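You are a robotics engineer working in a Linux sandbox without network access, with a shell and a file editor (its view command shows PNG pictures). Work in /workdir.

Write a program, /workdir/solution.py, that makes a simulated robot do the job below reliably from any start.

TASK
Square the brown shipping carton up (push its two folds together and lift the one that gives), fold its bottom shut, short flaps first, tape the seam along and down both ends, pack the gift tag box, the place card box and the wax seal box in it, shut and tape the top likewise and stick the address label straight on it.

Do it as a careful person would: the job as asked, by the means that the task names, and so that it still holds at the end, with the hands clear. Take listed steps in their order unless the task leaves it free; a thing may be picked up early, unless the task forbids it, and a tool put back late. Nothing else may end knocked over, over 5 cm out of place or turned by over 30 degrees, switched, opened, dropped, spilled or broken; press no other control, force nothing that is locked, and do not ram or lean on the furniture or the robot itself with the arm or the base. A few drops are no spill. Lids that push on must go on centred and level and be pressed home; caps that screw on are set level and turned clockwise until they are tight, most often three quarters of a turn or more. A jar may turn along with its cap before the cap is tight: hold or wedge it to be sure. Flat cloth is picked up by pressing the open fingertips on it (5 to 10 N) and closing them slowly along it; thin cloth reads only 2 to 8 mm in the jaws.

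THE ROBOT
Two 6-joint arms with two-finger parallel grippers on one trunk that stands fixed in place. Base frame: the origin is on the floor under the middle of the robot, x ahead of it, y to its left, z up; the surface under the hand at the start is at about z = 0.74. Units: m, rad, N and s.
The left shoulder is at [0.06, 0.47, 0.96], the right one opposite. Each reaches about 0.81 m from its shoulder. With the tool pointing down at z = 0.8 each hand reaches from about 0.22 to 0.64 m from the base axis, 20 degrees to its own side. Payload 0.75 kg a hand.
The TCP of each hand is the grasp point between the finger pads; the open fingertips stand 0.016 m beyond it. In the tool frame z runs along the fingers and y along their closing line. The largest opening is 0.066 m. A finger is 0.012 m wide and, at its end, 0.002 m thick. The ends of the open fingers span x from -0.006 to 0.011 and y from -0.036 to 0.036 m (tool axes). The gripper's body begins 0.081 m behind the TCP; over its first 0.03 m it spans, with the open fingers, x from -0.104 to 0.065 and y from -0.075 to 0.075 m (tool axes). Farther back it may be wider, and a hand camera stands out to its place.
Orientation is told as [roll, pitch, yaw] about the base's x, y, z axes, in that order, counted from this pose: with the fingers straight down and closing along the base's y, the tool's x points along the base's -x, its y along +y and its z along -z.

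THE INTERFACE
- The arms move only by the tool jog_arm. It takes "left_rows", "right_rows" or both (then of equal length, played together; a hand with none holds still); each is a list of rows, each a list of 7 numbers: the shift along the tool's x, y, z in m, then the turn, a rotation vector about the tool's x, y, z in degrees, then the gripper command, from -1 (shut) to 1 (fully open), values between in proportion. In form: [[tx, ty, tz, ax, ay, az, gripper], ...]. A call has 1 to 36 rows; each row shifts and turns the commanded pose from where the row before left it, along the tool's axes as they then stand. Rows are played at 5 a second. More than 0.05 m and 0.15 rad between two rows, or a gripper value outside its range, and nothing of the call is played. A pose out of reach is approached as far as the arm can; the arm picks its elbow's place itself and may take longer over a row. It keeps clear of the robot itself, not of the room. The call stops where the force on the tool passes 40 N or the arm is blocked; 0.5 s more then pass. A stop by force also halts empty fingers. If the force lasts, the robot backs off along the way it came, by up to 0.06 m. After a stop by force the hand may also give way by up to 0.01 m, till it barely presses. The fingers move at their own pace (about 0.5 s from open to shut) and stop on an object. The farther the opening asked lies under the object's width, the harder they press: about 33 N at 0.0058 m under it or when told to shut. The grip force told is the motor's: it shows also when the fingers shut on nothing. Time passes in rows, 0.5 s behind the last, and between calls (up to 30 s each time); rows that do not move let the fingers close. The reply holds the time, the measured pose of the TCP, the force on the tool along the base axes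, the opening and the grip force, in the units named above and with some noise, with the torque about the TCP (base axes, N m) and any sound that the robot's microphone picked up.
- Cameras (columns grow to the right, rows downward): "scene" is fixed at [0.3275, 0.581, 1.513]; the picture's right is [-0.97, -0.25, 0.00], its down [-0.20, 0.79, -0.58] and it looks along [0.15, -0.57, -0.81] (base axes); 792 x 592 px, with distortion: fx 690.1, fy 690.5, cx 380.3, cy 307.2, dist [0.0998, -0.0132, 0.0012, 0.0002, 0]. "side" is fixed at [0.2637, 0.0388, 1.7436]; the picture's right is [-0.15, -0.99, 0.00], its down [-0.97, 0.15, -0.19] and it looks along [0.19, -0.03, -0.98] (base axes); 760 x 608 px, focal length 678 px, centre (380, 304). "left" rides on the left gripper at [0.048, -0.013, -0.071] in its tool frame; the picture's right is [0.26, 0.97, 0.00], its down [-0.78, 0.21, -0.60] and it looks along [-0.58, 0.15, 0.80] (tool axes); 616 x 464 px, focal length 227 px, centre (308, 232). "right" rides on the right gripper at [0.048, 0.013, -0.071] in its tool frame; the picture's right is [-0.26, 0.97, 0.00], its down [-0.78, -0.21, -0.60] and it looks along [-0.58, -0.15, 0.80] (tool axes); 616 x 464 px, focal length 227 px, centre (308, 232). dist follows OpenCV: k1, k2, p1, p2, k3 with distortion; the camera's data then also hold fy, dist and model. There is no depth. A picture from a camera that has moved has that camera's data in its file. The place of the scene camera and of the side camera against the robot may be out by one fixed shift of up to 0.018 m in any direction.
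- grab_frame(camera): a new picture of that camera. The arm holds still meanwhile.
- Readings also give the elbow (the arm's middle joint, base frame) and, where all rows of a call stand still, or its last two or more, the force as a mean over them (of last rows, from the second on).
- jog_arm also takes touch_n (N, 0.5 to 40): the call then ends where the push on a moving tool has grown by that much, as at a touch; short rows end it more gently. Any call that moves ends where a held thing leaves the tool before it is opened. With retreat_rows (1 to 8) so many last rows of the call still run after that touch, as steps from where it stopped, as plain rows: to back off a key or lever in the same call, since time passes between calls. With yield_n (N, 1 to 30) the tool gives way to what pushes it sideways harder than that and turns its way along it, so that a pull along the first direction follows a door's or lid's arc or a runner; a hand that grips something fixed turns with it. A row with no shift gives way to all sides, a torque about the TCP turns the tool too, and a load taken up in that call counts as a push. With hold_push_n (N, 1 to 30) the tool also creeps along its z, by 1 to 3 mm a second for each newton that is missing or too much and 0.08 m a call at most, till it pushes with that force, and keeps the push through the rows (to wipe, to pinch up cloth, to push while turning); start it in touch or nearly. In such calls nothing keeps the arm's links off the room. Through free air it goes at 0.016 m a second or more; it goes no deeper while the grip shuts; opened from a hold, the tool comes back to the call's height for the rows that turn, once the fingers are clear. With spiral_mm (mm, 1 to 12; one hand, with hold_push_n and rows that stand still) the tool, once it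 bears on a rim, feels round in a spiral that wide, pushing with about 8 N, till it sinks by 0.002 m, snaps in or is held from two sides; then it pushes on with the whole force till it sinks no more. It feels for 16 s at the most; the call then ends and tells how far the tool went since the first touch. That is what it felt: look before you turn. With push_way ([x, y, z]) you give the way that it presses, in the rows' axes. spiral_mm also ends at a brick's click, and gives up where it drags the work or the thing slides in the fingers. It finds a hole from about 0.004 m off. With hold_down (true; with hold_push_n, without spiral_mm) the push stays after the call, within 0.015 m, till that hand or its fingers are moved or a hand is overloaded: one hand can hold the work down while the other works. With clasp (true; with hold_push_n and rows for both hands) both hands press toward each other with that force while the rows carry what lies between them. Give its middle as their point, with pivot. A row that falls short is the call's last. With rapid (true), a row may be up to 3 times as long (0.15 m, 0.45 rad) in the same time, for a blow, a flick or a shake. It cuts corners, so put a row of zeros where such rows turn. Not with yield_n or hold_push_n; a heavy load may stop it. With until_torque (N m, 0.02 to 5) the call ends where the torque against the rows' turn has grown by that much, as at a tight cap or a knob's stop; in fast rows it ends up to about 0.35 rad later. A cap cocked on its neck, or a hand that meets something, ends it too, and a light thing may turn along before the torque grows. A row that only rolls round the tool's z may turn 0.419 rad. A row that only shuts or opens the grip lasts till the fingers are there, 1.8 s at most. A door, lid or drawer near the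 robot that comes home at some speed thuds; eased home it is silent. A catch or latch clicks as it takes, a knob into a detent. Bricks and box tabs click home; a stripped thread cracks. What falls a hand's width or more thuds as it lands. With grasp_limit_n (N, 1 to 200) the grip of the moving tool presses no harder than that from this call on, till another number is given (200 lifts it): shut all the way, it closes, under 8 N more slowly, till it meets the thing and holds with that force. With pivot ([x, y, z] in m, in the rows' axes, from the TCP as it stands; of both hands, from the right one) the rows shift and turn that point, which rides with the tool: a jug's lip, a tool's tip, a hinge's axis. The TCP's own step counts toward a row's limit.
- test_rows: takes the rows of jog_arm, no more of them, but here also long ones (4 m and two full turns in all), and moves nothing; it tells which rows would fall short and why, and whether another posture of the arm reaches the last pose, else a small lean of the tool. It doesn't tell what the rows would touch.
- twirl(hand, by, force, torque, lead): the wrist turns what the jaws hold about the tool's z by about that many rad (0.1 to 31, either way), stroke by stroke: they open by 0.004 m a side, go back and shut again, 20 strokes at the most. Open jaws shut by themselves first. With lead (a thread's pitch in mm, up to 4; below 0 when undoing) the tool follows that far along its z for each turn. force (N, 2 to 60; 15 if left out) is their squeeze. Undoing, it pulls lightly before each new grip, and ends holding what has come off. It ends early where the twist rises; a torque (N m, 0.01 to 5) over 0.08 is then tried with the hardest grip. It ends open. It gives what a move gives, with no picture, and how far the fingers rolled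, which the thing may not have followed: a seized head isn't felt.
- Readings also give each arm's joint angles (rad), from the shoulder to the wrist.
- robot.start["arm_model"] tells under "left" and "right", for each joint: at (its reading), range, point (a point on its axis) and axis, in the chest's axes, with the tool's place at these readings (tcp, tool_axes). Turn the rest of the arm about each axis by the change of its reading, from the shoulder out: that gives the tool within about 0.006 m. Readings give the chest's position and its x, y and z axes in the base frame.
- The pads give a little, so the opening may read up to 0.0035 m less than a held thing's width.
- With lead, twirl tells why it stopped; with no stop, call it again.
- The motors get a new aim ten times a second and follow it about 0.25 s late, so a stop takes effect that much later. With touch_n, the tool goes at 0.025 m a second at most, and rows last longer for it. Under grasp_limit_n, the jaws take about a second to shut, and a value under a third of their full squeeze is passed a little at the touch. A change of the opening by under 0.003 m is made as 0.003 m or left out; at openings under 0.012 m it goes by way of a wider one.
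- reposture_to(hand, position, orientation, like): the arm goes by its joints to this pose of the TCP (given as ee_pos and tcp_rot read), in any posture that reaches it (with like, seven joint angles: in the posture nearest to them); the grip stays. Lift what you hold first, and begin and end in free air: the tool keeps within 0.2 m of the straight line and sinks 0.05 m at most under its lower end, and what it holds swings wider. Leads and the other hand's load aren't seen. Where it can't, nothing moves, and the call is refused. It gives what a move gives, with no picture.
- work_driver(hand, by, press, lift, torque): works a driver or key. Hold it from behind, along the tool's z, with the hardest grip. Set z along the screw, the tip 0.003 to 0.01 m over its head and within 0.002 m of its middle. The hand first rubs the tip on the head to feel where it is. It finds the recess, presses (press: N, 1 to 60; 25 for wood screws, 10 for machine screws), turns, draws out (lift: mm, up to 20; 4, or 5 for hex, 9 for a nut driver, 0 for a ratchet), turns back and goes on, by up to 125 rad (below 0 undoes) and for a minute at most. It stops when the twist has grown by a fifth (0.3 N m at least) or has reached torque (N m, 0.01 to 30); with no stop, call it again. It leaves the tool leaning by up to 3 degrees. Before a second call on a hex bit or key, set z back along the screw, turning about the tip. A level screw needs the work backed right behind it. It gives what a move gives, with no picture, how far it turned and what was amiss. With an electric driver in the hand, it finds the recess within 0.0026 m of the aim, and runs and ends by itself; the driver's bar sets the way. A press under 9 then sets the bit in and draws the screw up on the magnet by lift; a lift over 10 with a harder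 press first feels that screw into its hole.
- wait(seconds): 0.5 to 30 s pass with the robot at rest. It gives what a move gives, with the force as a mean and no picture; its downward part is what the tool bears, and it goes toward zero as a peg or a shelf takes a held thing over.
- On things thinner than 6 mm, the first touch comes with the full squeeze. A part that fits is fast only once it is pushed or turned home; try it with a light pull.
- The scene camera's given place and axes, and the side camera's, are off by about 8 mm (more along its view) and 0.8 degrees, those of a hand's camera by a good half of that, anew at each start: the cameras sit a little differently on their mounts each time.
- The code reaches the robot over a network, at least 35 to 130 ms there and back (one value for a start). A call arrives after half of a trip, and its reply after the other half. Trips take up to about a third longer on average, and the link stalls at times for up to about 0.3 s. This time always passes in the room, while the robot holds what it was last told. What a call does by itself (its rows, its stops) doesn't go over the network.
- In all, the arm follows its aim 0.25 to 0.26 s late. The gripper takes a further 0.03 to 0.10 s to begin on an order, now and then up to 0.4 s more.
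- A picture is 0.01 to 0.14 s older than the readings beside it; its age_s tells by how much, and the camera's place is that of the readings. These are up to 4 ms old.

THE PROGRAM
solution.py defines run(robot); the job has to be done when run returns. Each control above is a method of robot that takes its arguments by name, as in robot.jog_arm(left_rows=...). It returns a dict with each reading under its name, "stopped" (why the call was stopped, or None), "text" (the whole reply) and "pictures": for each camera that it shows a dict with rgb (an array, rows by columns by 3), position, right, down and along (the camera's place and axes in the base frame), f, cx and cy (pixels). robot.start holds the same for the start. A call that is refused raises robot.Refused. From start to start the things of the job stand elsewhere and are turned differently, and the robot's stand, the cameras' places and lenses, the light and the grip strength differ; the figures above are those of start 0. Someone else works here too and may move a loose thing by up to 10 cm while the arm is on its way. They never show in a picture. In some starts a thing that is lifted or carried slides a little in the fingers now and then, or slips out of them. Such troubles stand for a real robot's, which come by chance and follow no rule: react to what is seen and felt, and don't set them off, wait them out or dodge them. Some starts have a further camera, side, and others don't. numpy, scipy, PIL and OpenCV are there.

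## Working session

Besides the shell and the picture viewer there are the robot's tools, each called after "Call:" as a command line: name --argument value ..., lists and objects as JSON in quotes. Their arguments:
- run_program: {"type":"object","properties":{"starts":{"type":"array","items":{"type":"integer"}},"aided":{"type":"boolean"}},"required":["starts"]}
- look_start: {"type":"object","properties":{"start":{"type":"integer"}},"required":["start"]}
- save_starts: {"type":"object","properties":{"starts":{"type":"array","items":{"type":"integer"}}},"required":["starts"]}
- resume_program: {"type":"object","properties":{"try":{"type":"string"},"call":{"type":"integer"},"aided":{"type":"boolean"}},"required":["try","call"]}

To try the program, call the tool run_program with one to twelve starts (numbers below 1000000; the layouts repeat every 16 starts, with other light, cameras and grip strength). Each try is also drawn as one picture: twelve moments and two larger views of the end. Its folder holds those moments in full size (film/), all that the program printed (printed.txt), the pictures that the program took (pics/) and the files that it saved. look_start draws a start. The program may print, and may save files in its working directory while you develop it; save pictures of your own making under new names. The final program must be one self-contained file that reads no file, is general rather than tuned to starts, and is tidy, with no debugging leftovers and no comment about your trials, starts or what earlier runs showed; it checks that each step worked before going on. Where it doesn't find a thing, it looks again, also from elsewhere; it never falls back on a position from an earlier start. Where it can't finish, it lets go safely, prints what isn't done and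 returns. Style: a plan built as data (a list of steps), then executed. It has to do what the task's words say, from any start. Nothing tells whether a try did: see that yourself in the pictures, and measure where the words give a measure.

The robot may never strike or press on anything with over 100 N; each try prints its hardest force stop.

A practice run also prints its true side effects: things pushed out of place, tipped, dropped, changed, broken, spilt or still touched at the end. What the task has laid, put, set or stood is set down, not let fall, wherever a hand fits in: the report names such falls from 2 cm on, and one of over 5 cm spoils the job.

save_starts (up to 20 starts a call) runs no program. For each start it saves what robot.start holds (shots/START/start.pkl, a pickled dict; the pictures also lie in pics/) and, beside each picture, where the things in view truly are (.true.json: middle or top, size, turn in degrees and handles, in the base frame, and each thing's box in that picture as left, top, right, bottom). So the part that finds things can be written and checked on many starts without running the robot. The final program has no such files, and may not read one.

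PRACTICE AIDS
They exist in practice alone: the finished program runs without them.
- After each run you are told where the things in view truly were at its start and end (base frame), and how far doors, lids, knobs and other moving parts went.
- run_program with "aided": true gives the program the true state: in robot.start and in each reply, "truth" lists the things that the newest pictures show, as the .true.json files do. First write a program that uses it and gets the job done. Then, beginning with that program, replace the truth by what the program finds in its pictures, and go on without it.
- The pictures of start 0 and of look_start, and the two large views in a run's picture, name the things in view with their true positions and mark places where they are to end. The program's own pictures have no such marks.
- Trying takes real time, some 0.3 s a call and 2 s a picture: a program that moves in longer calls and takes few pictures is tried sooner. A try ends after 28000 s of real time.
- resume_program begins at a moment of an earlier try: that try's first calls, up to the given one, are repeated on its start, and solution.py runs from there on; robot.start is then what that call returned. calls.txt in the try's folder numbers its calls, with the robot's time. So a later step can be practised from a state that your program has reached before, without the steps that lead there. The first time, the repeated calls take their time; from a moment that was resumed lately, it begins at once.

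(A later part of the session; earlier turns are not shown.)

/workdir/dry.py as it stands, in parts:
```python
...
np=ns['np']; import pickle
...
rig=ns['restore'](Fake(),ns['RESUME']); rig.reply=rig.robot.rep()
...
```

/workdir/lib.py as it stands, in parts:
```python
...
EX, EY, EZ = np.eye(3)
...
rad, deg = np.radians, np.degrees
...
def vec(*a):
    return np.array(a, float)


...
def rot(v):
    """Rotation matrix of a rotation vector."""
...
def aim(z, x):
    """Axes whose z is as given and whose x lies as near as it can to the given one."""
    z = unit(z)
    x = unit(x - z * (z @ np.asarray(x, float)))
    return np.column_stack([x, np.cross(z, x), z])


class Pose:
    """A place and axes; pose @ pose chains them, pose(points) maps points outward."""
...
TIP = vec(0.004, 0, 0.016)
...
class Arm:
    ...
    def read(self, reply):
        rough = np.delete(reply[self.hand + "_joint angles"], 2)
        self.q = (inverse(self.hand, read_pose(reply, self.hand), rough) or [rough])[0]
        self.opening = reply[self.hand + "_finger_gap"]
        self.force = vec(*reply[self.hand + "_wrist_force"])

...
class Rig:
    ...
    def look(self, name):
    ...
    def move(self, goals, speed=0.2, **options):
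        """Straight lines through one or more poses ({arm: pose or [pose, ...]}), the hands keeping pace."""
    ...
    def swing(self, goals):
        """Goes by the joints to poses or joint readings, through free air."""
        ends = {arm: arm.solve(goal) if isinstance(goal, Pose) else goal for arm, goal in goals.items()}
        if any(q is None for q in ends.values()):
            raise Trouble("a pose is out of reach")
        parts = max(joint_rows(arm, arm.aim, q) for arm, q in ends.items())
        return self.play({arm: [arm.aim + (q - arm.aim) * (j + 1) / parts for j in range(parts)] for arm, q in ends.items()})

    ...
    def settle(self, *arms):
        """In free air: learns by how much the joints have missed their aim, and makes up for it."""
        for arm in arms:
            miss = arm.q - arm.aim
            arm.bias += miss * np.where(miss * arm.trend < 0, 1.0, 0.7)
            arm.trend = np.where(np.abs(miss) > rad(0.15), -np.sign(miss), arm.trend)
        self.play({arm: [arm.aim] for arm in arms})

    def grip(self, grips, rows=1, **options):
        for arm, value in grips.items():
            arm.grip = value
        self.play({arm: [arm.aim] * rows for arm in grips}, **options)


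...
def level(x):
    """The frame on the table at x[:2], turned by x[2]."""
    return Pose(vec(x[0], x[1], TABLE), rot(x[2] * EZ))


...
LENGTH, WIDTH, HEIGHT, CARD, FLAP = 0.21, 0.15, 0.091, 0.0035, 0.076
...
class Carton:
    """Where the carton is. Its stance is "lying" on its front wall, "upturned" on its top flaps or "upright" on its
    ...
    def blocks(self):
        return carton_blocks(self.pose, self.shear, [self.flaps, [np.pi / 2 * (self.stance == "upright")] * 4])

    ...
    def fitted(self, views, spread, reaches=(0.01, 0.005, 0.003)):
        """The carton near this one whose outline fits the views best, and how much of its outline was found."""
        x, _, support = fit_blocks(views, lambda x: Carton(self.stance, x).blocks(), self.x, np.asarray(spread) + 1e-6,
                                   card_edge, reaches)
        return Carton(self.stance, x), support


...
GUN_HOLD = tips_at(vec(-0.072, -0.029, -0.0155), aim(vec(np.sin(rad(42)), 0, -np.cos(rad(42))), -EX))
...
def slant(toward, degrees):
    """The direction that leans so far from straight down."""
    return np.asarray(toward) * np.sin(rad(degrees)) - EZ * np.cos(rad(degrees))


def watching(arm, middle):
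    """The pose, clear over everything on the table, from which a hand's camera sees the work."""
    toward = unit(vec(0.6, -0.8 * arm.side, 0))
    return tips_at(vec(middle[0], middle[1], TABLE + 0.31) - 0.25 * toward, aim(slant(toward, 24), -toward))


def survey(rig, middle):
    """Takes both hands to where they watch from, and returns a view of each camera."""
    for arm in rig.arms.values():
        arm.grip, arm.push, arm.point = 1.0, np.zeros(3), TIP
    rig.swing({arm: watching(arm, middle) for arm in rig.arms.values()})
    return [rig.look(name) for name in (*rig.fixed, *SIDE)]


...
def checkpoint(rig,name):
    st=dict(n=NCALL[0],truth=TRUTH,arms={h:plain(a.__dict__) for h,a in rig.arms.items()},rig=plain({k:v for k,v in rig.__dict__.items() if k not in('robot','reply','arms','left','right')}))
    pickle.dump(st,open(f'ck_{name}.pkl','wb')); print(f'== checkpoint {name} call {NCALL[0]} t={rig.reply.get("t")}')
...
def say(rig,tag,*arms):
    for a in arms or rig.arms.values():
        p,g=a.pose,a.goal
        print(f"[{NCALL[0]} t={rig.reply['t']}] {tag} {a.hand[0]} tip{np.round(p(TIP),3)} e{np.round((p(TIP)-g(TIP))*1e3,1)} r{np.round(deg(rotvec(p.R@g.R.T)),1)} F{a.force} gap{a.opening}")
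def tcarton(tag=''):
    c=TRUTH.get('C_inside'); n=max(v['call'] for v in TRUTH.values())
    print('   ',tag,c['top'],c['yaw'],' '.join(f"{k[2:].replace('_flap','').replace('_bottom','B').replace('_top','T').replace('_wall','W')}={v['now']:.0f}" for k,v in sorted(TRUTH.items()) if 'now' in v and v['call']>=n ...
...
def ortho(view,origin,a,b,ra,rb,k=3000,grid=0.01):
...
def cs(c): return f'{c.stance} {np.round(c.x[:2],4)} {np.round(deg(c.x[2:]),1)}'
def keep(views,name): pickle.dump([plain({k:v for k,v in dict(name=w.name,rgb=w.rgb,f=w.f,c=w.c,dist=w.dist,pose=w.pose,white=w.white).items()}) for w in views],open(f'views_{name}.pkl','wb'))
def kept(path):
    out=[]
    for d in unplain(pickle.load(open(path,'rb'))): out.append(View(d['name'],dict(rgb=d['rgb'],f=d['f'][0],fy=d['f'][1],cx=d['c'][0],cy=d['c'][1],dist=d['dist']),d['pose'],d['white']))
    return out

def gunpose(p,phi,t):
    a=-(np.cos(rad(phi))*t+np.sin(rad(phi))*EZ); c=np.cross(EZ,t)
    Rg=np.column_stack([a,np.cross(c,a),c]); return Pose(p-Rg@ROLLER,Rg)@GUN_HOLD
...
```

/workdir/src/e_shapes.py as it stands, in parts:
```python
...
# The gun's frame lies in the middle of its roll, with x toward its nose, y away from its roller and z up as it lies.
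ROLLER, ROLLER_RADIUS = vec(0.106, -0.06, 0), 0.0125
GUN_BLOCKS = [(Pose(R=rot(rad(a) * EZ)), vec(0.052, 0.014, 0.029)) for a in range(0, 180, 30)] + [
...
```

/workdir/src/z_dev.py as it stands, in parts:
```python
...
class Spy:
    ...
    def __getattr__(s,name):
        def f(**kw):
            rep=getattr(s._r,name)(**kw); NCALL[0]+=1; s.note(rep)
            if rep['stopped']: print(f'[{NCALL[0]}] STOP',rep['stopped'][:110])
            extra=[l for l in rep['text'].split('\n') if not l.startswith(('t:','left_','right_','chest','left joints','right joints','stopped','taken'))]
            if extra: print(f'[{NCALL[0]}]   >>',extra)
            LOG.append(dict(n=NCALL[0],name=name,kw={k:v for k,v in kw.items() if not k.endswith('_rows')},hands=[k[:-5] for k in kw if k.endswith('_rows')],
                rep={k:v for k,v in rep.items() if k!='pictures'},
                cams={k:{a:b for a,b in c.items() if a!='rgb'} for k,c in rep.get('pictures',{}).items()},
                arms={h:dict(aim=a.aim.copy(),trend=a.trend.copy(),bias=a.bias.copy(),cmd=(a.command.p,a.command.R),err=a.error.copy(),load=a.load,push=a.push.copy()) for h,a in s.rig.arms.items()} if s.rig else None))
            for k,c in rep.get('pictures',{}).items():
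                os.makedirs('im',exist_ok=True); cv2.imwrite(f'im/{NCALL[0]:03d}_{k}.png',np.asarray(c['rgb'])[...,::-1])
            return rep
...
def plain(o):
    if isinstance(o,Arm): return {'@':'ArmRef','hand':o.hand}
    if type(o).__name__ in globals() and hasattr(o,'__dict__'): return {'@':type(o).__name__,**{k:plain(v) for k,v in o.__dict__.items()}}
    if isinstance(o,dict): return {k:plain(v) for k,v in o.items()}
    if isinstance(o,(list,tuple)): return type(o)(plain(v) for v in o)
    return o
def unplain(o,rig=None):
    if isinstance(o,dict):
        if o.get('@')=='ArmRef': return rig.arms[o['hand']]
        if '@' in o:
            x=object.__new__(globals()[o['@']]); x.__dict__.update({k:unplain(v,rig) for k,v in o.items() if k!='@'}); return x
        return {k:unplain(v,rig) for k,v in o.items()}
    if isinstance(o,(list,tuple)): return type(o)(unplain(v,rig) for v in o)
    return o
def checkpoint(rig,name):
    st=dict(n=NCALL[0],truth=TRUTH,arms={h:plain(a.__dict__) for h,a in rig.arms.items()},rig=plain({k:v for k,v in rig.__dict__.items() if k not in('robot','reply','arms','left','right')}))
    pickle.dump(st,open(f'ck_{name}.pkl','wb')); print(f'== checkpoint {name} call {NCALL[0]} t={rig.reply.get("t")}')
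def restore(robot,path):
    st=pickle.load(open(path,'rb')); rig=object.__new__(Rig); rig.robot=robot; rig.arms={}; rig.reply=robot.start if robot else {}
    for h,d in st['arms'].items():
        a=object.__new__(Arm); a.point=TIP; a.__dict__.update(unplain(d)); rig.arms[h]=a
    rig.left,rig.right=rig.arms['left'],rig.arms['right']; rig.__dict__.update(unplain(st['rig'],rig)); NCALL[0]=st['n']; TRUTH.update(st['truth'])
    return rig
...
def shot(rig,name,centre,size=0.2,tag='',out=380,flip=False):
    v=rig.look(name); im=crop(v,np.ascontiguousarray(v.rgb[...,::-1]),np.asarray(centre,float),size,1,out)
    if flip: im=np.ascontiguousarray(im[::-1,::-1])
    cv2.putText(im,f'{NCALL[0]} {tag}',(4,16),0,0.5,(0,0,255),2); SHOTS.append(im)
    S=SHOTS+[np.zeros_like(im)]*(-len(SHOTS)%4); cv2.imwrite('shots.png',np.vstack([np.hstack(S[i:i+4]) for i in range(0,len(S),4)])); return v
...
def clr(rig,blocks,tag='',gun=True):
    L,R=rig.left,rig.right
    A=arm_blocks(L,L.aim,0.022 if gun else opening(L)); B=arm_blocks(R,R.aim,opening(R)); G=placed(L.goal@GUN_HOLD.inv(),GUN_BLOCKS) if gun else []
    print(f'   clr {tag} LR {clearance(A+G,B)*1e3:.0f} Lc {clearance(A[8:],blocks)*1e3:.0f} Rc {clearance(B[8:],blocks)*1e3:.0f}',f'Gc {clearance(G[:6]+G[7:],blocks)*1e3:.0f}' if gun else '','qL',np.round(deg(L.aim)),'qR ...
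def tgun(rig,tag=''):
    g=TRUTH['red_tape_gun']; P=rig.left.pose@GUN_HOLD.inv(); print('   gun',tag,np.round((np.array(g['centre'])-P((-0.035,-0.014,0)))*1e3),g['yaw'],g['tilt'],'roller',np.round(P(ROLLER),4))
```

View /workdir/v/s.png

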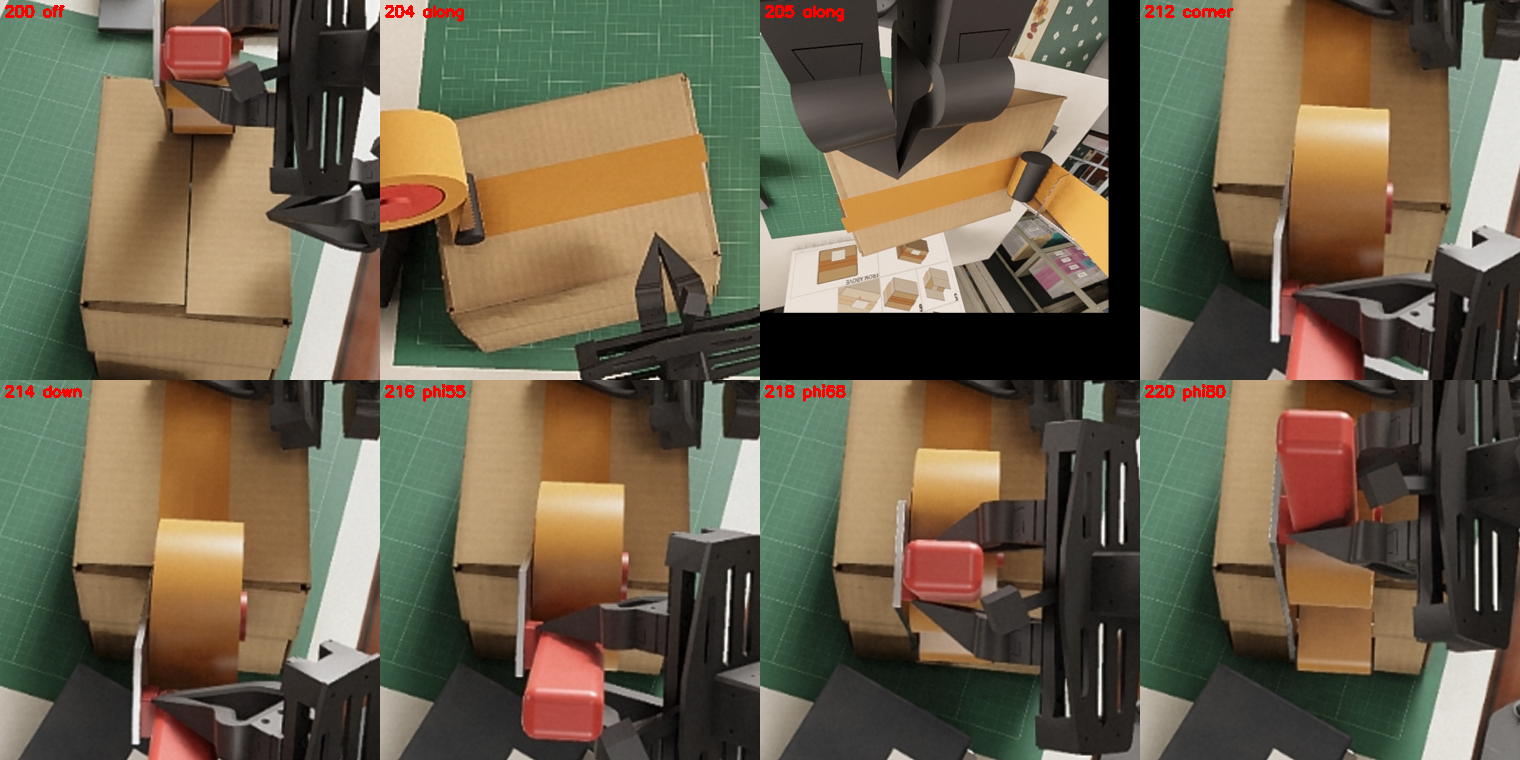

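```bash
cd /workdir
cat > e.py <<'EOF'
RESUME='/workdir/runs/045_start15/ck_down.pkl'
def main(rig):
    L,R=rig.left,rig.right; H=GUN_HOLD
    c=Carton('upturned',np.r_[0.435,0.038,rad(-76),rad(87.4),[rad(90)]*4]); u,w=c.u,c.w; t=-u
    shut=c.blocks()
    top=c.level.p+(c.rim+CARD/2)*EZ
    RR=aim(slant(w,68),EZ); E=vec(-0.001,0,0.016)
    def hold(du,h,dw=0.028): return Pose(top+du*u+dw*w+h*EZ-RR@E,RR)
    for phi in (48,55):
        rig.move({L:gunpose(top+(0.12+0.0003*(phi-50))*t-0.045*EZ,phi,t)},0.05); say(rig,f'phi{phi}',L)
    L.push=0*t; rig.move({L:[gunpose(top+0.15*t-0.04*EZ,55,t),gunpose(top+0.2*t+0.05*EZ+0.05*w,30,t)]},0.1)
    R.push=0*t; rig.move({R:[hold(0.06,0.03),hold(0.1,0.05,-0.04)]},0.1); tcarton()
    G=Pose(vec(0.594,0.295,0.769),rot(rad(-90)*EZ))
    L.point=TIP
    rig.swing({L:G@H+0.15*EZ,R:watching(R,top)}); rig.move({L:G@H+0.02*EZ},0.1); rig.settle(L); rig.move({L:G@H+0.0*EZ},0.05); L.load=(0,L.load[1]); rig.grip({L:-1}); say(rig,'put',L)
    rig.grip({L:0.4},3); rig.move({L:G@H+0.12*EZ},0.1)
    views=survey(rig,top); tcarton(); keep(views,'taped')
    c,s=c.fitted(views,[0.01,0.01,0.1,0.1,0.01,0.01,0.01,0.01]); print(cs(c),s); top=c.level.p+(c.rim+CARD/2)*EZ
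    rig.cx=c.x; checkpoint(rig,'taped')
    ims=[]
    for a in (L,R):
        rig.swing({a:watching(a,top)+(-0.12*EZ-0.05*a.side*u+0.08*w)}); v=rig.look(a.hand)
        ims.append(ortho(v,top-a.side*0.1085*c.u,-a.side*c.w,EZ,(-0.09,0.09),(-0.12,0.02),k=3500))
    ims.append(cv2.resize(ortho(views[1],top,c.u,c.w,(-0.13,0.13),(-0.1,0.1),k=2450),(637,ims[0].shape[0])))
    cv2.imwrite('shots.png',np.hstack(ims))
EOF
./mk e.py && python3 dry.py
```

```text
         ~~~~~~~~~~^^^^^
  File "solution.py", line 972, in main
    L.push=0*t; rig.move({L:[gunpose(top+0.15*t-0.04*EZ,55,t),gunpose(top+0.2*t+0.05*EZ+0.05*w,30,t)]},0.1)
                ~~~~~~~~^^^^^^^^^^^^^^^^^^^^^^^^^^^^^^^^^^^^^^^^^^^^^^^^^^^^^^^^^^^^^^^^^^^^^^^^^^^^^^^^^^^
  File "solution.py", line 481, in move
    return self.follow(paths, **options)
           ~~~~~~~~~~~^^^^^^^^^^^^^^^^^^
  File "solution.py", line 461, in follow
    raise Trouble(f"the {arm.hand} hand can't reach {np.round(pose.p, 3)}")
Trouble: the left hand can't reach [0.396 0.355 1.069]
```

```bash
cd /workdir && sed -i 's/gunpose(top+0.2\*t+0.05\*EZ+0.05\*w,30,t)/gunpose(top+0.16*t+0.06*EZ+0.05*w,50,t)/' e.py && ./mk e.py && python3 dry.py
```

```text
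dry ok, t= 25.2
```

Call:
resume_program --try "045_start15" --call 214 --aided true

```text
start 15: the program ran to its end; ended at 329 s after 20 calls; force stops 0; side effects: none; picture: runs/046_start15/film.png
truly, at the start (base frame, m): brown shipping carton middle [0.482, 0.034, 0.742], turned -87.0 degrees; gift tag box middle [0.605, -0.354, 0.764], turned -165.0 degrees; brown shipping carton inside top [0.443, 0.032, 0.818], turned -87.0 degrees; place card box middle [0.462, -0.381, 0.763], turned -165.0 degrees; wax seal box middle [0.513, -0.29, 0.766], turned -165.0 degrees; address label middle [0.383, 0.266, 0.815], turned -103.0 degrees; brown shipping carton left bottom flap middle [0.401, 0.06, 0.748], turned to 0.0 degrees (shut 90.0, open 0.0); brown shipping carton front bottom flap middle [0.399, 0.029, 0.742], turned to 0.0 degrees (shut 90.0, open 0.0); brown shipping carton left wall middle [0.481, 0.064, 0.748], turned to 2.0 degrees (shut 90.0, open 0.0); label feeder middle [0.427, 0.256, 0.777], turned -103.0 degrees; brown shipping carton back bottom flap middle [0.406, -0.12, 0.751], turned to 0.0 degrees (shut 90.0, open 0.0); brown shipping carton left top flap middle [0.561, 0.068, 0.748], turned to 0.0 degrees (shut 90.0, open 0.0); brown shipping carton front top flap middle [0.566, 0.038, 0.742], turned to 0.0 degrees (shut 90.0, open 0.0); brown shipping carton back wall middle [0.49, -0.116, 0.751], turned to 178.0 degrees (shut 90.0, open 0.0); brown shipping carton back top flap middle [0.574, -0.112, 0.751], turned to 0.0 degrees (shut 90.0, open 0.0); red tape gun middle [0.58, 0.33, 0.769], turned -90.0 degrees
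truly, at the end (base frame, m): brown shipping carton middle [0.353, 0.021, 0.861], turned -76.0 degrees; gift tag box middle [0.605, -0.354, 0.764], turned -165.0 degrees; brown shipping carton inside top [0.428, 0.04, 0.901], turned -76.0 degrees; place card box middle [0.462, -0.381, 0.763], turned -165.0 degrees; wax seal box middle [0.511, -0.267, 0.766], turned -166.0 degrees; address label middle [0.383, 0.266, 0.815], turned -103.0 degrees; brown shipping carton right wall middle [0.455, -0.066, 0.861], turned to 87.4 degrees (shut 90.0, open 0.0); brown shipping carton right bottom flap middle [0.447, -0.029, 0.903], turned to 90.9 degrees (shut 90.0, open 0.0); brown shipping carton left wall middle [0.402, 0.141, 0.861], turned to 87.4 degrees (shut 90.0, open 0.0); label feeder middle [0.427, 0.256, 0.777], turned -103.0 degrees; brown shipping carton left bottom flap middle [0.41, 0.103, 0.902], turned to 91.3 degrees (shut 90.0, open 0.0); brown shipping carton right top flap middle [0.454, -0.067, 0.782], turned to 0.0 degrees (shut 90.0, open 0.0); brown shipping carton front bottom flap middle [0.39, 0.031, 0.907], turned to 90.0 degrees (shut 90.0, open 0.0); brown shipping carton left top flap middle [0.402, 0.141, 0.782], turned to 0.2 degrees (shut 90.0, open 0.0); brown shipping carton back bottom flap middle [0.467, 0.043, 0.907], turned to 90.3 degrees (shut 90.0, open 0.0); brown shipping carton front top flap middle [0.354, 0.022, 0.778], turned to 1.0 degrees (shut 90.0, open 0.0)
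truly, parts that move: brown shipping carton left bottom flap turns from 90 (shut) to 0 (open) degrees: 0 at the start, 0 to 91.3 on the way, 91.3 at the end; brown shipping carton front bottom flap turns from 90 (shut) to 0 (open) degrees: 0 at the start, 0 to 90 on the way, 90 at the end; brown shipping carton left wall turns from 90 (shut) to 0 (open) degrees: 2 at the start, 2 to 87.4 on the way, 87.4 at the end; brown shipping carton back bottom flap turns from 90 (shut) to 0 (open) degrees: 0 at the start, 0 to 90.4 on the way, 90.3 at the end; brown shipping carton left top flap turns from 90 (shut) to 0 (open) degrees: 0 at the start, 0 to 0.2 on the way, 0.2 at the end; brown shipping carton front top flap turns from 90 (shut) to 0 (open) degrees: 0 at the start, 0 to 1.1 on the way, 1 at the end; brown shipping carton back wall turns from 90 (shut) to 0 (open) degrees: 178 at the start, 92.6 to 178 on the way, 92.6 at the end; brown shipping carton back top flap turns from 90 (shut) to 0 (open) degrees: 0 at the start, 0 to 2.8 on the way, 1.6 at the end
```

```bash
cd /workdir && ./last | grep -v clr
```

```text
## runs/046_start15
[215]   >> ['heard: snap']
[215 t=303.1] phi48 l tip[0.397 0.247 1.012] e[-1.2 -3.6 -5. ] r[-0.1  0.6 -0.1] F[-5.3  7.9 -6. ] gap0.022
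[216 t=304.7] phi55 l tip[0.401 0.231 1.022] e[-0.9 -3.4 -5. ] r[-0.   0.5 -0.1] F[-4.   8.  -6.4] gap0.022
     [0.428, 0.04, 0.901] -76.0 backB=90 backT=2 backW=93 frontB=90 frontT=1 leftB=91 leftW=87 rightB=91 rightW=87
[223 t=318.7] put l tip[0.567 0.366 0.752] e[ 2.5 -1.1 -1.1] r[-0.  -0.5  0.1] F[-4.6  0.  -0.5] gap0.022
     [0.428, 0.04, 0.901] -76.0 backB=90 backW=93 frontB=90 frontT=1 leftB=91 leftT=0 leftW=87 rightB=91 rightT=0 rightW=87
upturned [0.4338 0.0373] [-75.8  87.4  89.8  90.   89.8  90. ] 0.6381660470879802
== checkpoint taped call 230 t=325.2
```

View /workdir/v/s.png

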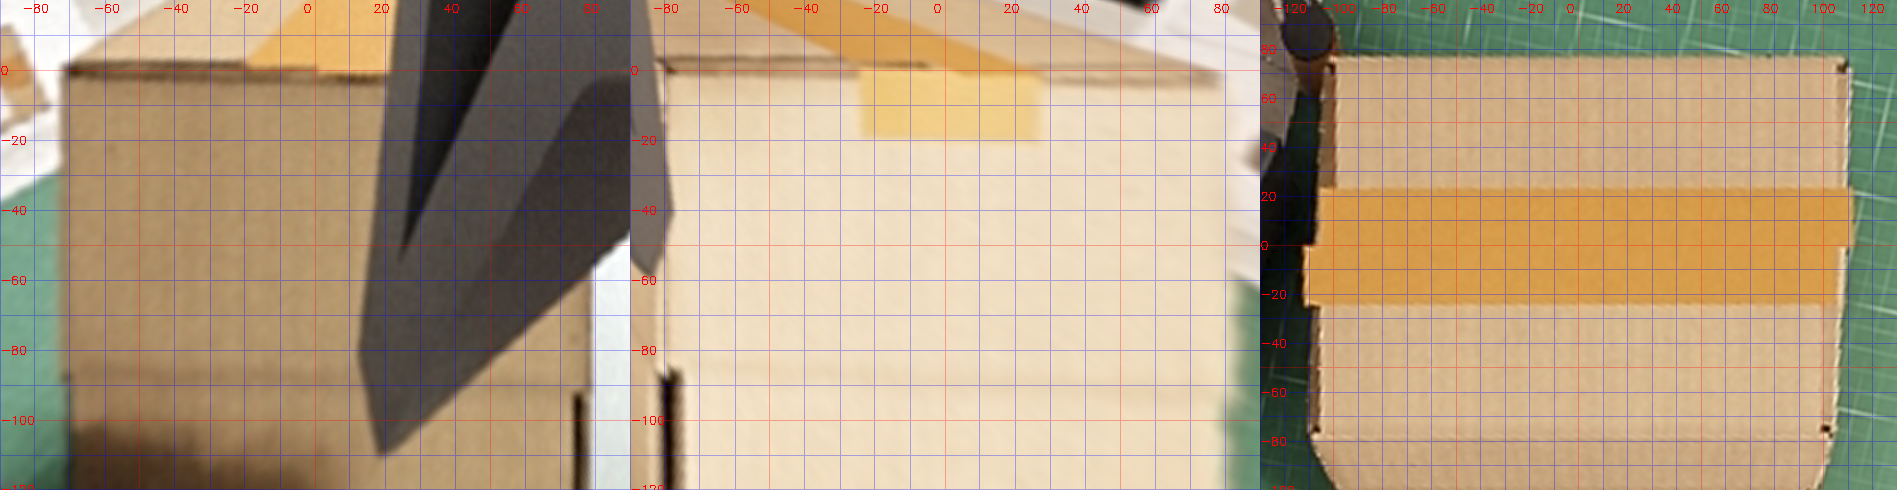

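```bash
cd /workdir
python3 - <<'EOF'
import pickle
L=pickle.load(open('/workdir/runs/046_start15/log.pkl','rb'))
names={}
for e in L:
    for t in e['rep'].get('truth',[]): names[t['name']]=t
print(list(names)); print(names['red tape gun']); print([k for k in L[0]['rep']]); print(L[0]['rep']['text'][-600:])
EOF
grep -n "" runs/045_start15/calls.txt | tail -22 | cut -c1-150
```

```text
['brown shipping carton', 'gift tag box', 'brown shipping carton inside', 'place card box', 'wax seal box', 'address label', 'brown shipping carton right bottom flap', 'brown shipping carton back bottom flap', 'red tape gun', 'brown shipping carton right wall', 'brown shipping carton front bottom flap', 'brown shipping carton back wall', 'brown shipping carton left bottom flap', 'brown shipping carton back top flap', 'brown shipping carton left wall', 'brown shipping carton front top flap', 'label feeder', 'brown shipping carton left top flap', 'brown shipping carton right top flap']
{'name': 'red tape gun', 'centre': [0.58, 0.33, 0.769], 'size': [0.307, 0.125, 0.058], 'yaw': -92.0, 'tilt': 0, 'foot_top_z': [0.74, 0.798], 'handles': [[0.566, 0.424, 0.769]]}
['stopped', 'text', 't', 'left_ee_pos', 'left_tcp_rot', 'left_wrist_force', 'left_wrist_torque', 'left_finger_gap', 'left_grip_force', 'left_joint angles', 'left_elbow', 'right_ee_pos', 'right_tcp_rot', 'right_wrist_force', 'right_wrist_torque', 'right_finger_gap', 'right_grip_force', 'right_joint angles', 'right_elbow', "left joints allow a turn about the tool's z of", 'chest position', 'chest axes', 'heard', 'truth']
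ft_joint angles: [0.826, -0.307, 0.0, 2.388, -1.375, 0.461, -0.592]
left_elbow: [0.0371, 0.4949, 1.2641]
right_ee_pos: [0.4534, 0.0006, 0.9251]
right_tcp_rot: [0.208, 1.239, -2.639]
right_wrist_force: [0.7, 0.9, 16.7]
right_wrist_torque: [0.12, 0.01, 0.16]
right_finger_gap: 0.0
right_grip_force: 24.5
right_joint angles: [1.101, 0.637, 0.0, 1.567, -1.754, 0.782, -1.061]
right_elbow: [0.1622, -0.2679, 1.166]
left joints allow a turn about the tool's z of: [2.443, -3.665]
chest position: [-0.0003, 0.0, 0.96]
chest axes: [[1.0, 0.0, 0.0002], [0.0, 1.0, -0.0001], [-0.0002, 0.0001, 1.0]]
heard: snap
199:199 284.1 s jog_arm
200:200 284.2 s grab_frame
201:201 285.9 s jog_arm
202:202 288.6 s jog_arm
203:203 291.8 s jog_arm
204:204 291.9 s grab_frame
205:205 292.1 s grab_frame
206:206 293.8 s jog_arm
207:207 294.8 s jog_arm
208:208 296.0 s jog_arm
209:209 297.1 s jog_arm
210:210 298.1 s jog_arm
211:211 299.1 s jog_arm
212:212 299.2 s grab_frame
213:213 301.5 s jog_arm
214:214 301.7 s grab_frame
215:215 304.0 s jog_arm
216:216 304.1 s grab_frame
217:217 306.4 s jog_arm
218:218 306.6 s grab_frame
219:219 308.7 s jog_arm
220:220 308.8 s grab_frame
```

```bash
cd /workdir && python3 - <<'EOF'
s=open('src/z_dev.py').read()
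s=s.replace('''def checkpoint(rig,name):
    st=dict(n=NCALL[0],truth=TRUTH,arms={h:plain(a.__dict__) for h,a in rig.arms.items()},rig=plain({k:v for k,v in rig.__dict__.items() if k not in('robot','reply','arms','left','right')}))
    pickle.dump(st,open(f'ck_{name}.pkl','wb'));''','''def state(rig):
    return pickle.loads(pickle.dumps(dict(n=NCALL[0],truth=TRUTH,arms={h:plain(a.__dict__) for h,a in rig.arms.items()},rig=plain({k:v for k,v in rig.__dict__.items() if k not in('robot','reply','arms','left','right')}))))
def checkpoint(rig,name):
    pickle.dump(state(rig),open(f'ck_{name}.pkl','wb'));''')
s=s.replace('''    st=pickle.load(open(path,'rb')); rig=object''','''    if isinstance(path,tuple):
        import glob
        d=glob.glob(f'/workdir/runs/{path[0]:03d}_*')[0]; e=[e for e in pickle.load(open(d+'/log.pkl','rb')) if e['n']==path[1]][0]
        st=e.get('state')
        if st is None:
            st=pickle.load(open(sorted(glob.glob(d+'/ck_*.pkl'))[0],'rb')); st['n']=e['n']
            for h,a in e['arms'].items(): st['arms'][h].update(aim=a['aim'],trend=a['trend'],bias=a['bias'],command=plain(Pose(*a['cmd'])),push=a['push'],load=a['load'])
    else: st=pickle.load(open(path,'rb'))
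    rig=object''')
s=s.replace("LOG.append(dict(n=NCALL[0],name=name,","LOG.append(dict(n=NCALL[0],name=name,state=state(s.rig) if s.rig else None,")
s=s.replace("    return rig\ndef say","    if robot and 'left_ee_pos' in robot.start and robot.start.get('t'):\n        for a in rig.arms.values(): a.read(robot.start)\n    return rig\ndef say")
open('src/z_dev.py','w').write(s)
s=open('src/e_shapes.py').read()
s=s.replace("vec(0.106, -0.06, 0), 0.0125","vec(0.103, -0.065, 0), 0.0125")
open('src/e_shapes.py','w').write(s)
EOF
cat > e.py <<'EOF'
RESUME=(45,208)
def main(rig):
    L,R=rig.left,rig.right; H=GUN_HOLD
    c=Carton('upturned',np.r_[0.4338,0.0373,rad(-76),rad(87.4),[rad(90)]*4]); u,w=c.u,c.w; t=-u
    shut=c.blocks()
    top=c.level.p+(c.rim+CARD/2)*EZ
    for a in (30,60,90):
        n=np.sin(rad(a))*t+np.cos(rad(a))*EZ; L.push=-10*n+2*np.cross(np.cross(EZ,t),n)
        rig.move({L:gunpose(top+0.105*t-0.002*EZ+0.0155*n,38,t)},0.03)
    say(rig,'corner',L); tgun(rig); tcarton()
    rig.move({L:gunpose(top+0.121*t-0.045*EZ,38,t)},0.03); say(rig,'down',L); tgun(rig); tcarton(); clr(rig,shut,'down')
    def peek(phi):
        L.push=0*t; rig.move({L:gunpose(top+0.15*t-0.045*EZ,phi,t)},0.05); shot(rig,'scene',top+0.1*t,0.2,'peek'); shot(rig,'left',top+0.1*t,0.2,'peek')
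    peek(38)
    rig.move({L:gunpose(top+0.135*t-0.005*EZ,38,t)},0.05); rig.move({L:gunpose(top+0.135*t-0.005*EZ,14,t)},0.05); clr(rig,shut,'14')
    L.push=-8*t; rig.move({L:gunpose(top+0.121*t-0.005*EZ,14,t)},0.03); say(rig,'on',L)
    rig.move({L:gunpose(top+0.121*t-0.045*EZ,14,t)},0.03); say(rig,'down',L); tgun(rig); tcarton(); clr(rig,shut,'down')
    peek(14)
EOF
./mk e.py && python3 dry.py -v | grep -E "clr|dry|Trouble|line|Error" | cut -c1-250
```

```text
   clr down LR 79 Lc 150 Rc 5 Gc 33 qL [  42.  -21.  147. -117.   21.    8.] qR [  63.   36.   90. -100.   44.  -61.]
  File "solution.py", line 987, in main
    rig.move({L:gunpose(top+0.135*t-0.005*EZ,38,t)},0.05); rig.move({L:gunpose(top+0.135*t-0.005*EZ,14,t)},0.05); clr(rig,shut,'14')
  File "solution.py", line 481, in move
  File "solution.py", line 461, in follow
    raise Trouble(f"the {arm.hand} hand can't reach {np.round(pose.p, 3)}")
Trouble: the left hand can't reach [0.365 0.316 1.005]
```

```bash
cd /workdir && sed -i 's/,14,t)/,23,t)/g; s/peek(14)/peek(23)/' e.py && ./mk e.py && python3 dry.py -v | grep -E "clr|dry|Trouble|line|Error" | cut -c1-250
```

```text
   clr down LR 79 Lc 150 Rc 5 Gc 33 qL [  42.  -21.  147. -117.   21.    8.] qR [  63.   36.   90. -100.   44.  -61.]
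  File "solution.py", line 987, in main
    rig.move({L:gunpose(top+0.135*t-0.005*EZ,38,t)},0.05); rig.move({L:gunpose(top+0.135*t-0.005*EZ,23,t)},0.05); clr(rig,shut,'14')
  File "solution.py", line 481, in move
  File "solution.py", line 461, in follow
    raise Trouble(f"the {arm.hand} hand can't reach {np.round(pose.p, 3)}")
Trouble: the left hand can't reach [0.365 0.318 1.008]
```

```bash
cd /workdir && sed -i 's/,23,t)/,29,t)/g; s/peek(23)/peek(38)/' e.py && ./mk e.py && python3 dry.py -v | grep -E "clr|dry|Trouble|line|Error" | cut -c1-250
```

```text
   clr down LR 79 Lc 150 Rc 5 Gc 33 qL [  42.  -21.  147. -117.   21.    8.] qR [  63.   36.   90. -100.   44.  -61.]
   clr 14 LR 98 Lc 186 Rc 5 Gc 69 qL [  32.  -29.  152. -150.   16.   42.] qR [  63.   36.   90. -100.   44.  -61.]
   clr down LR 84 Lc 154 Rc 5 Gc 39 qL [  35.  -19.  155. -156.   29.   51.] qR [  63.   36.   90. -100.   44.  -61.]
dry ok, t= 15.200000000000003
```

Call:
resume_program --try "045_start15" --call 208 --aided true

```text
start 15: the program ran to its end; ended at 313 s after 14 calls; force stops 0; side effects: order back bottom is still touched; order gun is still touched; picture: runs/047_start15/film.png
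truly, at the start (base frame, m): brown shipping carton middle [0.482, 0.034, 0.742], turned -87.0 degrees; gift tag box middle [0.605, -0.354, 0.764], turned -165.0 degrees; brown shipping carton inside top [0.443, 0.032, 0.818], turned -87.0 degrees; place card box middle [0.462, -0.381, 0.763], turned -165.0 degrees; wax seal box middle [0.513, -0.29, 0.766], turned -165.0 degrees; address label middle [0.383, 0.266, 0.815], turned -103.0 degrees; brown shipping carton left bottom flap middle [0.401, 0.06, 0.748], turned to 0.0 degrees (shut 90.0, open 0.0); brown shipping carton front bottom flap middle [0.399, 0.029, 0.742], turned to 0.0 degrees (shut 90.0, open 0.0); brown shipping carton left wall middle [0.481, 0.064, 0.748], turned to 2.0 degrees (shut 90.0, open 0.0); label feeder middle [0.427, 0.256, 0.777], turned -103.0 degrees; brown shipping carton back bottom flap middle [0.406, -0.12, 0.751], turned to 0.0 degrees (shut 90.0, open 0.0); brown shipping carton left top flap middle [0.561, 0.068, 0.748], turned to 0.0 degrees (shut 90.0, open 0.0); brown shipping carton front top flap middle [0.566, 0.038, 0.742], turned to 0.0 degrees (shut 90.0, open 0.0); brown shipping carton back wall middle [0.49, -0.116, 0.751], turned to 178.0 degrees (shut 90.0, open 0.0); brown shipping carton back top flap middle [0.574, -0.112, 0.751], turned to 0.0 degrees (shut 90.0, open 0.0); red tape gun middle [0.58, 0.33, 0.769], turned -90.0 degrees
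truly, at the end (base frame, m): brown shipping carton middle [0.353, 0.018, 0.861], turned -75.0 degrees; gift tag box middle [0.605, -0.354, 0.764], turned -165.0 degrees; brown shipping carton inside top [0.427, 0.039, 0.901], turned -75.0 degrees; place card box middle [0.462, -0.381, 0.763], turned -165.0 degrees; wax seal box middle [0.511, -0.267, 0.766], turned -166.0 degrees; address label middle [0.383, 0.266, 0.815], turned -103.0 degrees; brown shipping carton right bottom flap middle [0.448, -0.03, 0.903], turned to 90.9 degrees (shut 90.0, open 0.0); brown shipping carton back bottom flap middle [0.466, 0.042, 0.907], turned to 90.3 degrees (shut 90.0, open 0.0); red tape gun middle [0.371, 0.256, 0.988], turned -78.0 degrees; brown shipping carton right wall middle [0.456, -0.068, 0.861], turned to 87.4 degrees (shut 90.0, open 0.0); brown shipping carton front bottom flap middle [0.39, 0.028, 0.907], turned to 90.0 degrees (shut 90.0, open 0.0); brown shipping carton back wall middle [0.503, 0.053, 0.861], turned to 92.6 degrees (shut 90.0, open 0.0); brown shipping carton left bottom flap middle [0.408, 0.101, 0.902], turned to 91.3 degrees (shut 90.0, open 0.0); brown shipping carton back top flap middle [0.501, 0.052, 0.778], turned to 2.7 degrees (shut 90.0, open 0.0); brown shipping carton left wall middle [0.4, 0.138, 0.861], turned to 87.4 degrees (shut 90.0, open 0.0); brown shipping carton front top flap middle [0.354, 0.018, 0.778], turned to 1.0 degrees (shut 90.0, open 0.0)
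truly, parts that move: brown shipping carton left bottom flap turns from 90 (shut) to 0 (open) degrees: 0 at the start, 0 to 91.3 on the way, 91.3 at the end; brown shipping carton front bottom flap turns from 90 (shut) to 0 (open) degrees: 0 at the start, 0 to 90 on the way, 90 at the end; brown shipping carton left wall turns from 90 (shut) to 0 (open) degrees: 2 at the start, 2 to 87.4 on the way, 87.4 at the end; brown shipping carton back bottom flap turns from 90 (shut) to 0 (open) degrees: 0 at the start, 0 to 90.4 on the way, 90.3 at the end; brown shipping carton left top flap turns from 90 (shut) to 0 (open) degrees: 0 at the start, 0 to 0.2 on the way, 0.2 at the end; brown shipping carton front top flap turns from 90 (shut) to 0 (open) degrees: 0 at the start, 0 to 1.1 on the way, 1 at the end; brown shipping carton back wall turns from 90 (shut) to 0 (open) degrees: 178 at the start, 92.6 to 178 on the way, 92.6 at the end; brown shipping carton back top flap turns from 90 (shut) to 0 (open) degrees: 0 at the start, 0 to 2.8 on the way, 2.7 at the end
```

```bash
cd /workdir && ./last | grep -v clr
```

```text
## runs/047_start15
[211]   >> ['heard: rip']
[211 t=299.5] corner l tip[0.39  0.263 1.04 ] e[-2.2 -7.6 -2.6] r[ 0.5  0.2 -1.1] F[0.1 2.6 2. ] gap0.0223
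   gun  [-7. -1.  0.] -79.0 89 roller [0.3998 0.1477 0.9031]
     [0.427, 0.039, 0.901] -75.0 frontT=1
[212]   >> ['heard: rip']
[212 t=301.8] down l tip[0.39  0.264 0.999] e[-1.9 -7.2 -1.4] r[ 0.2 -0.1 -0.8] F[0.2 3.2 2.7] gap0.0223
   gun  [-6. -1. -0.] -79.0 89 roller [0.4012 0.1477 0.862 ]
     [0.427, 0.039, 0.901] -75.0 frontT=1
[218]   >> ['heard: rip']
[218 t=308.2] on l tip[0.385 0.284 1.018] e[-1.5 -5.7 -2.3] r[-0.2  0.2 -0.1] F[-6.7 10.2 -3.4] gap0.0223
[219]   >> ['heard: rip']
[219 t=310.3] down l tip[0.385 0.283 0.979] e[-1.4 -7.2 -1.2] r[ 0.6 -0.3 -1.1] F[-1.1  3.1  2.9] gap0.0223
   gun  [-6.  0. -1.] -79.0 90 roller [0.4011 0.1485 0.8612]
     [0.427, 0.039, 0.901] -75.0 backB=90 backT=3 backW=93 frontB=90 frontT=1 leftB=91 leftW=87 rightB=91 rightW=87
```

View /workdir/v/s.png

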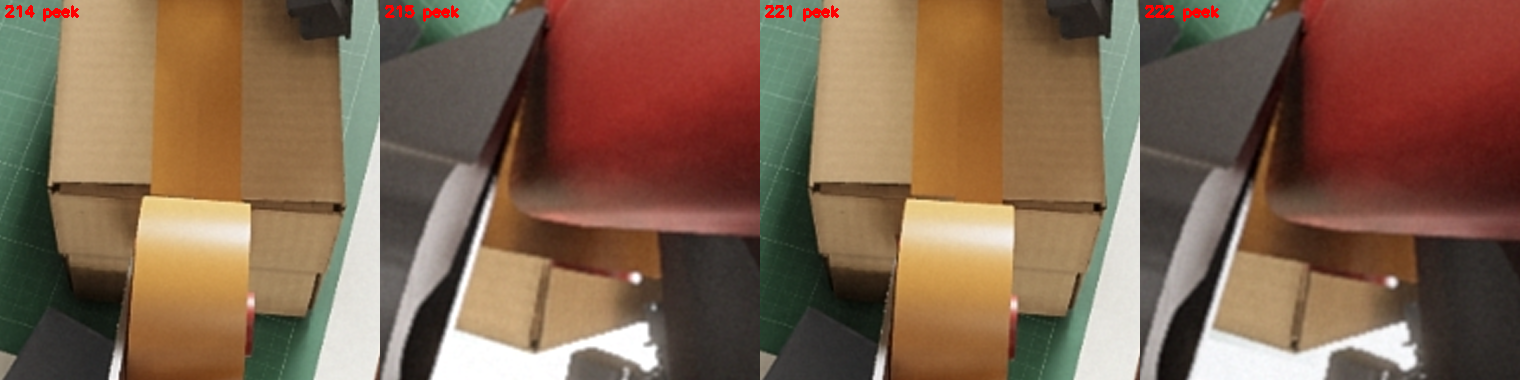

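```bash
cd /workdir
cat > t.py <<'EOF'
from lib import *
V=kept('runs/033_start15/views_square.pkl')
print([v.name for v in V])
G=Pose(vec(0.594,0.295,0.74),rot(rad(-90)*EZ))
ims=[]
for z in (0.003,0.056):
    ims.append(np.hstack([ortho(v,G.p+z*EZ,G.R[:,0],G.R[:,1],(-0.2,0.14),(-0.1,0.07),k=2600) for v in V[:2]]))
cv2.imwrite('v/a.png',np.vstack(ims))
EOF
python3 t.py
```

```text
['scene', 'side', 'left', 'right']
```

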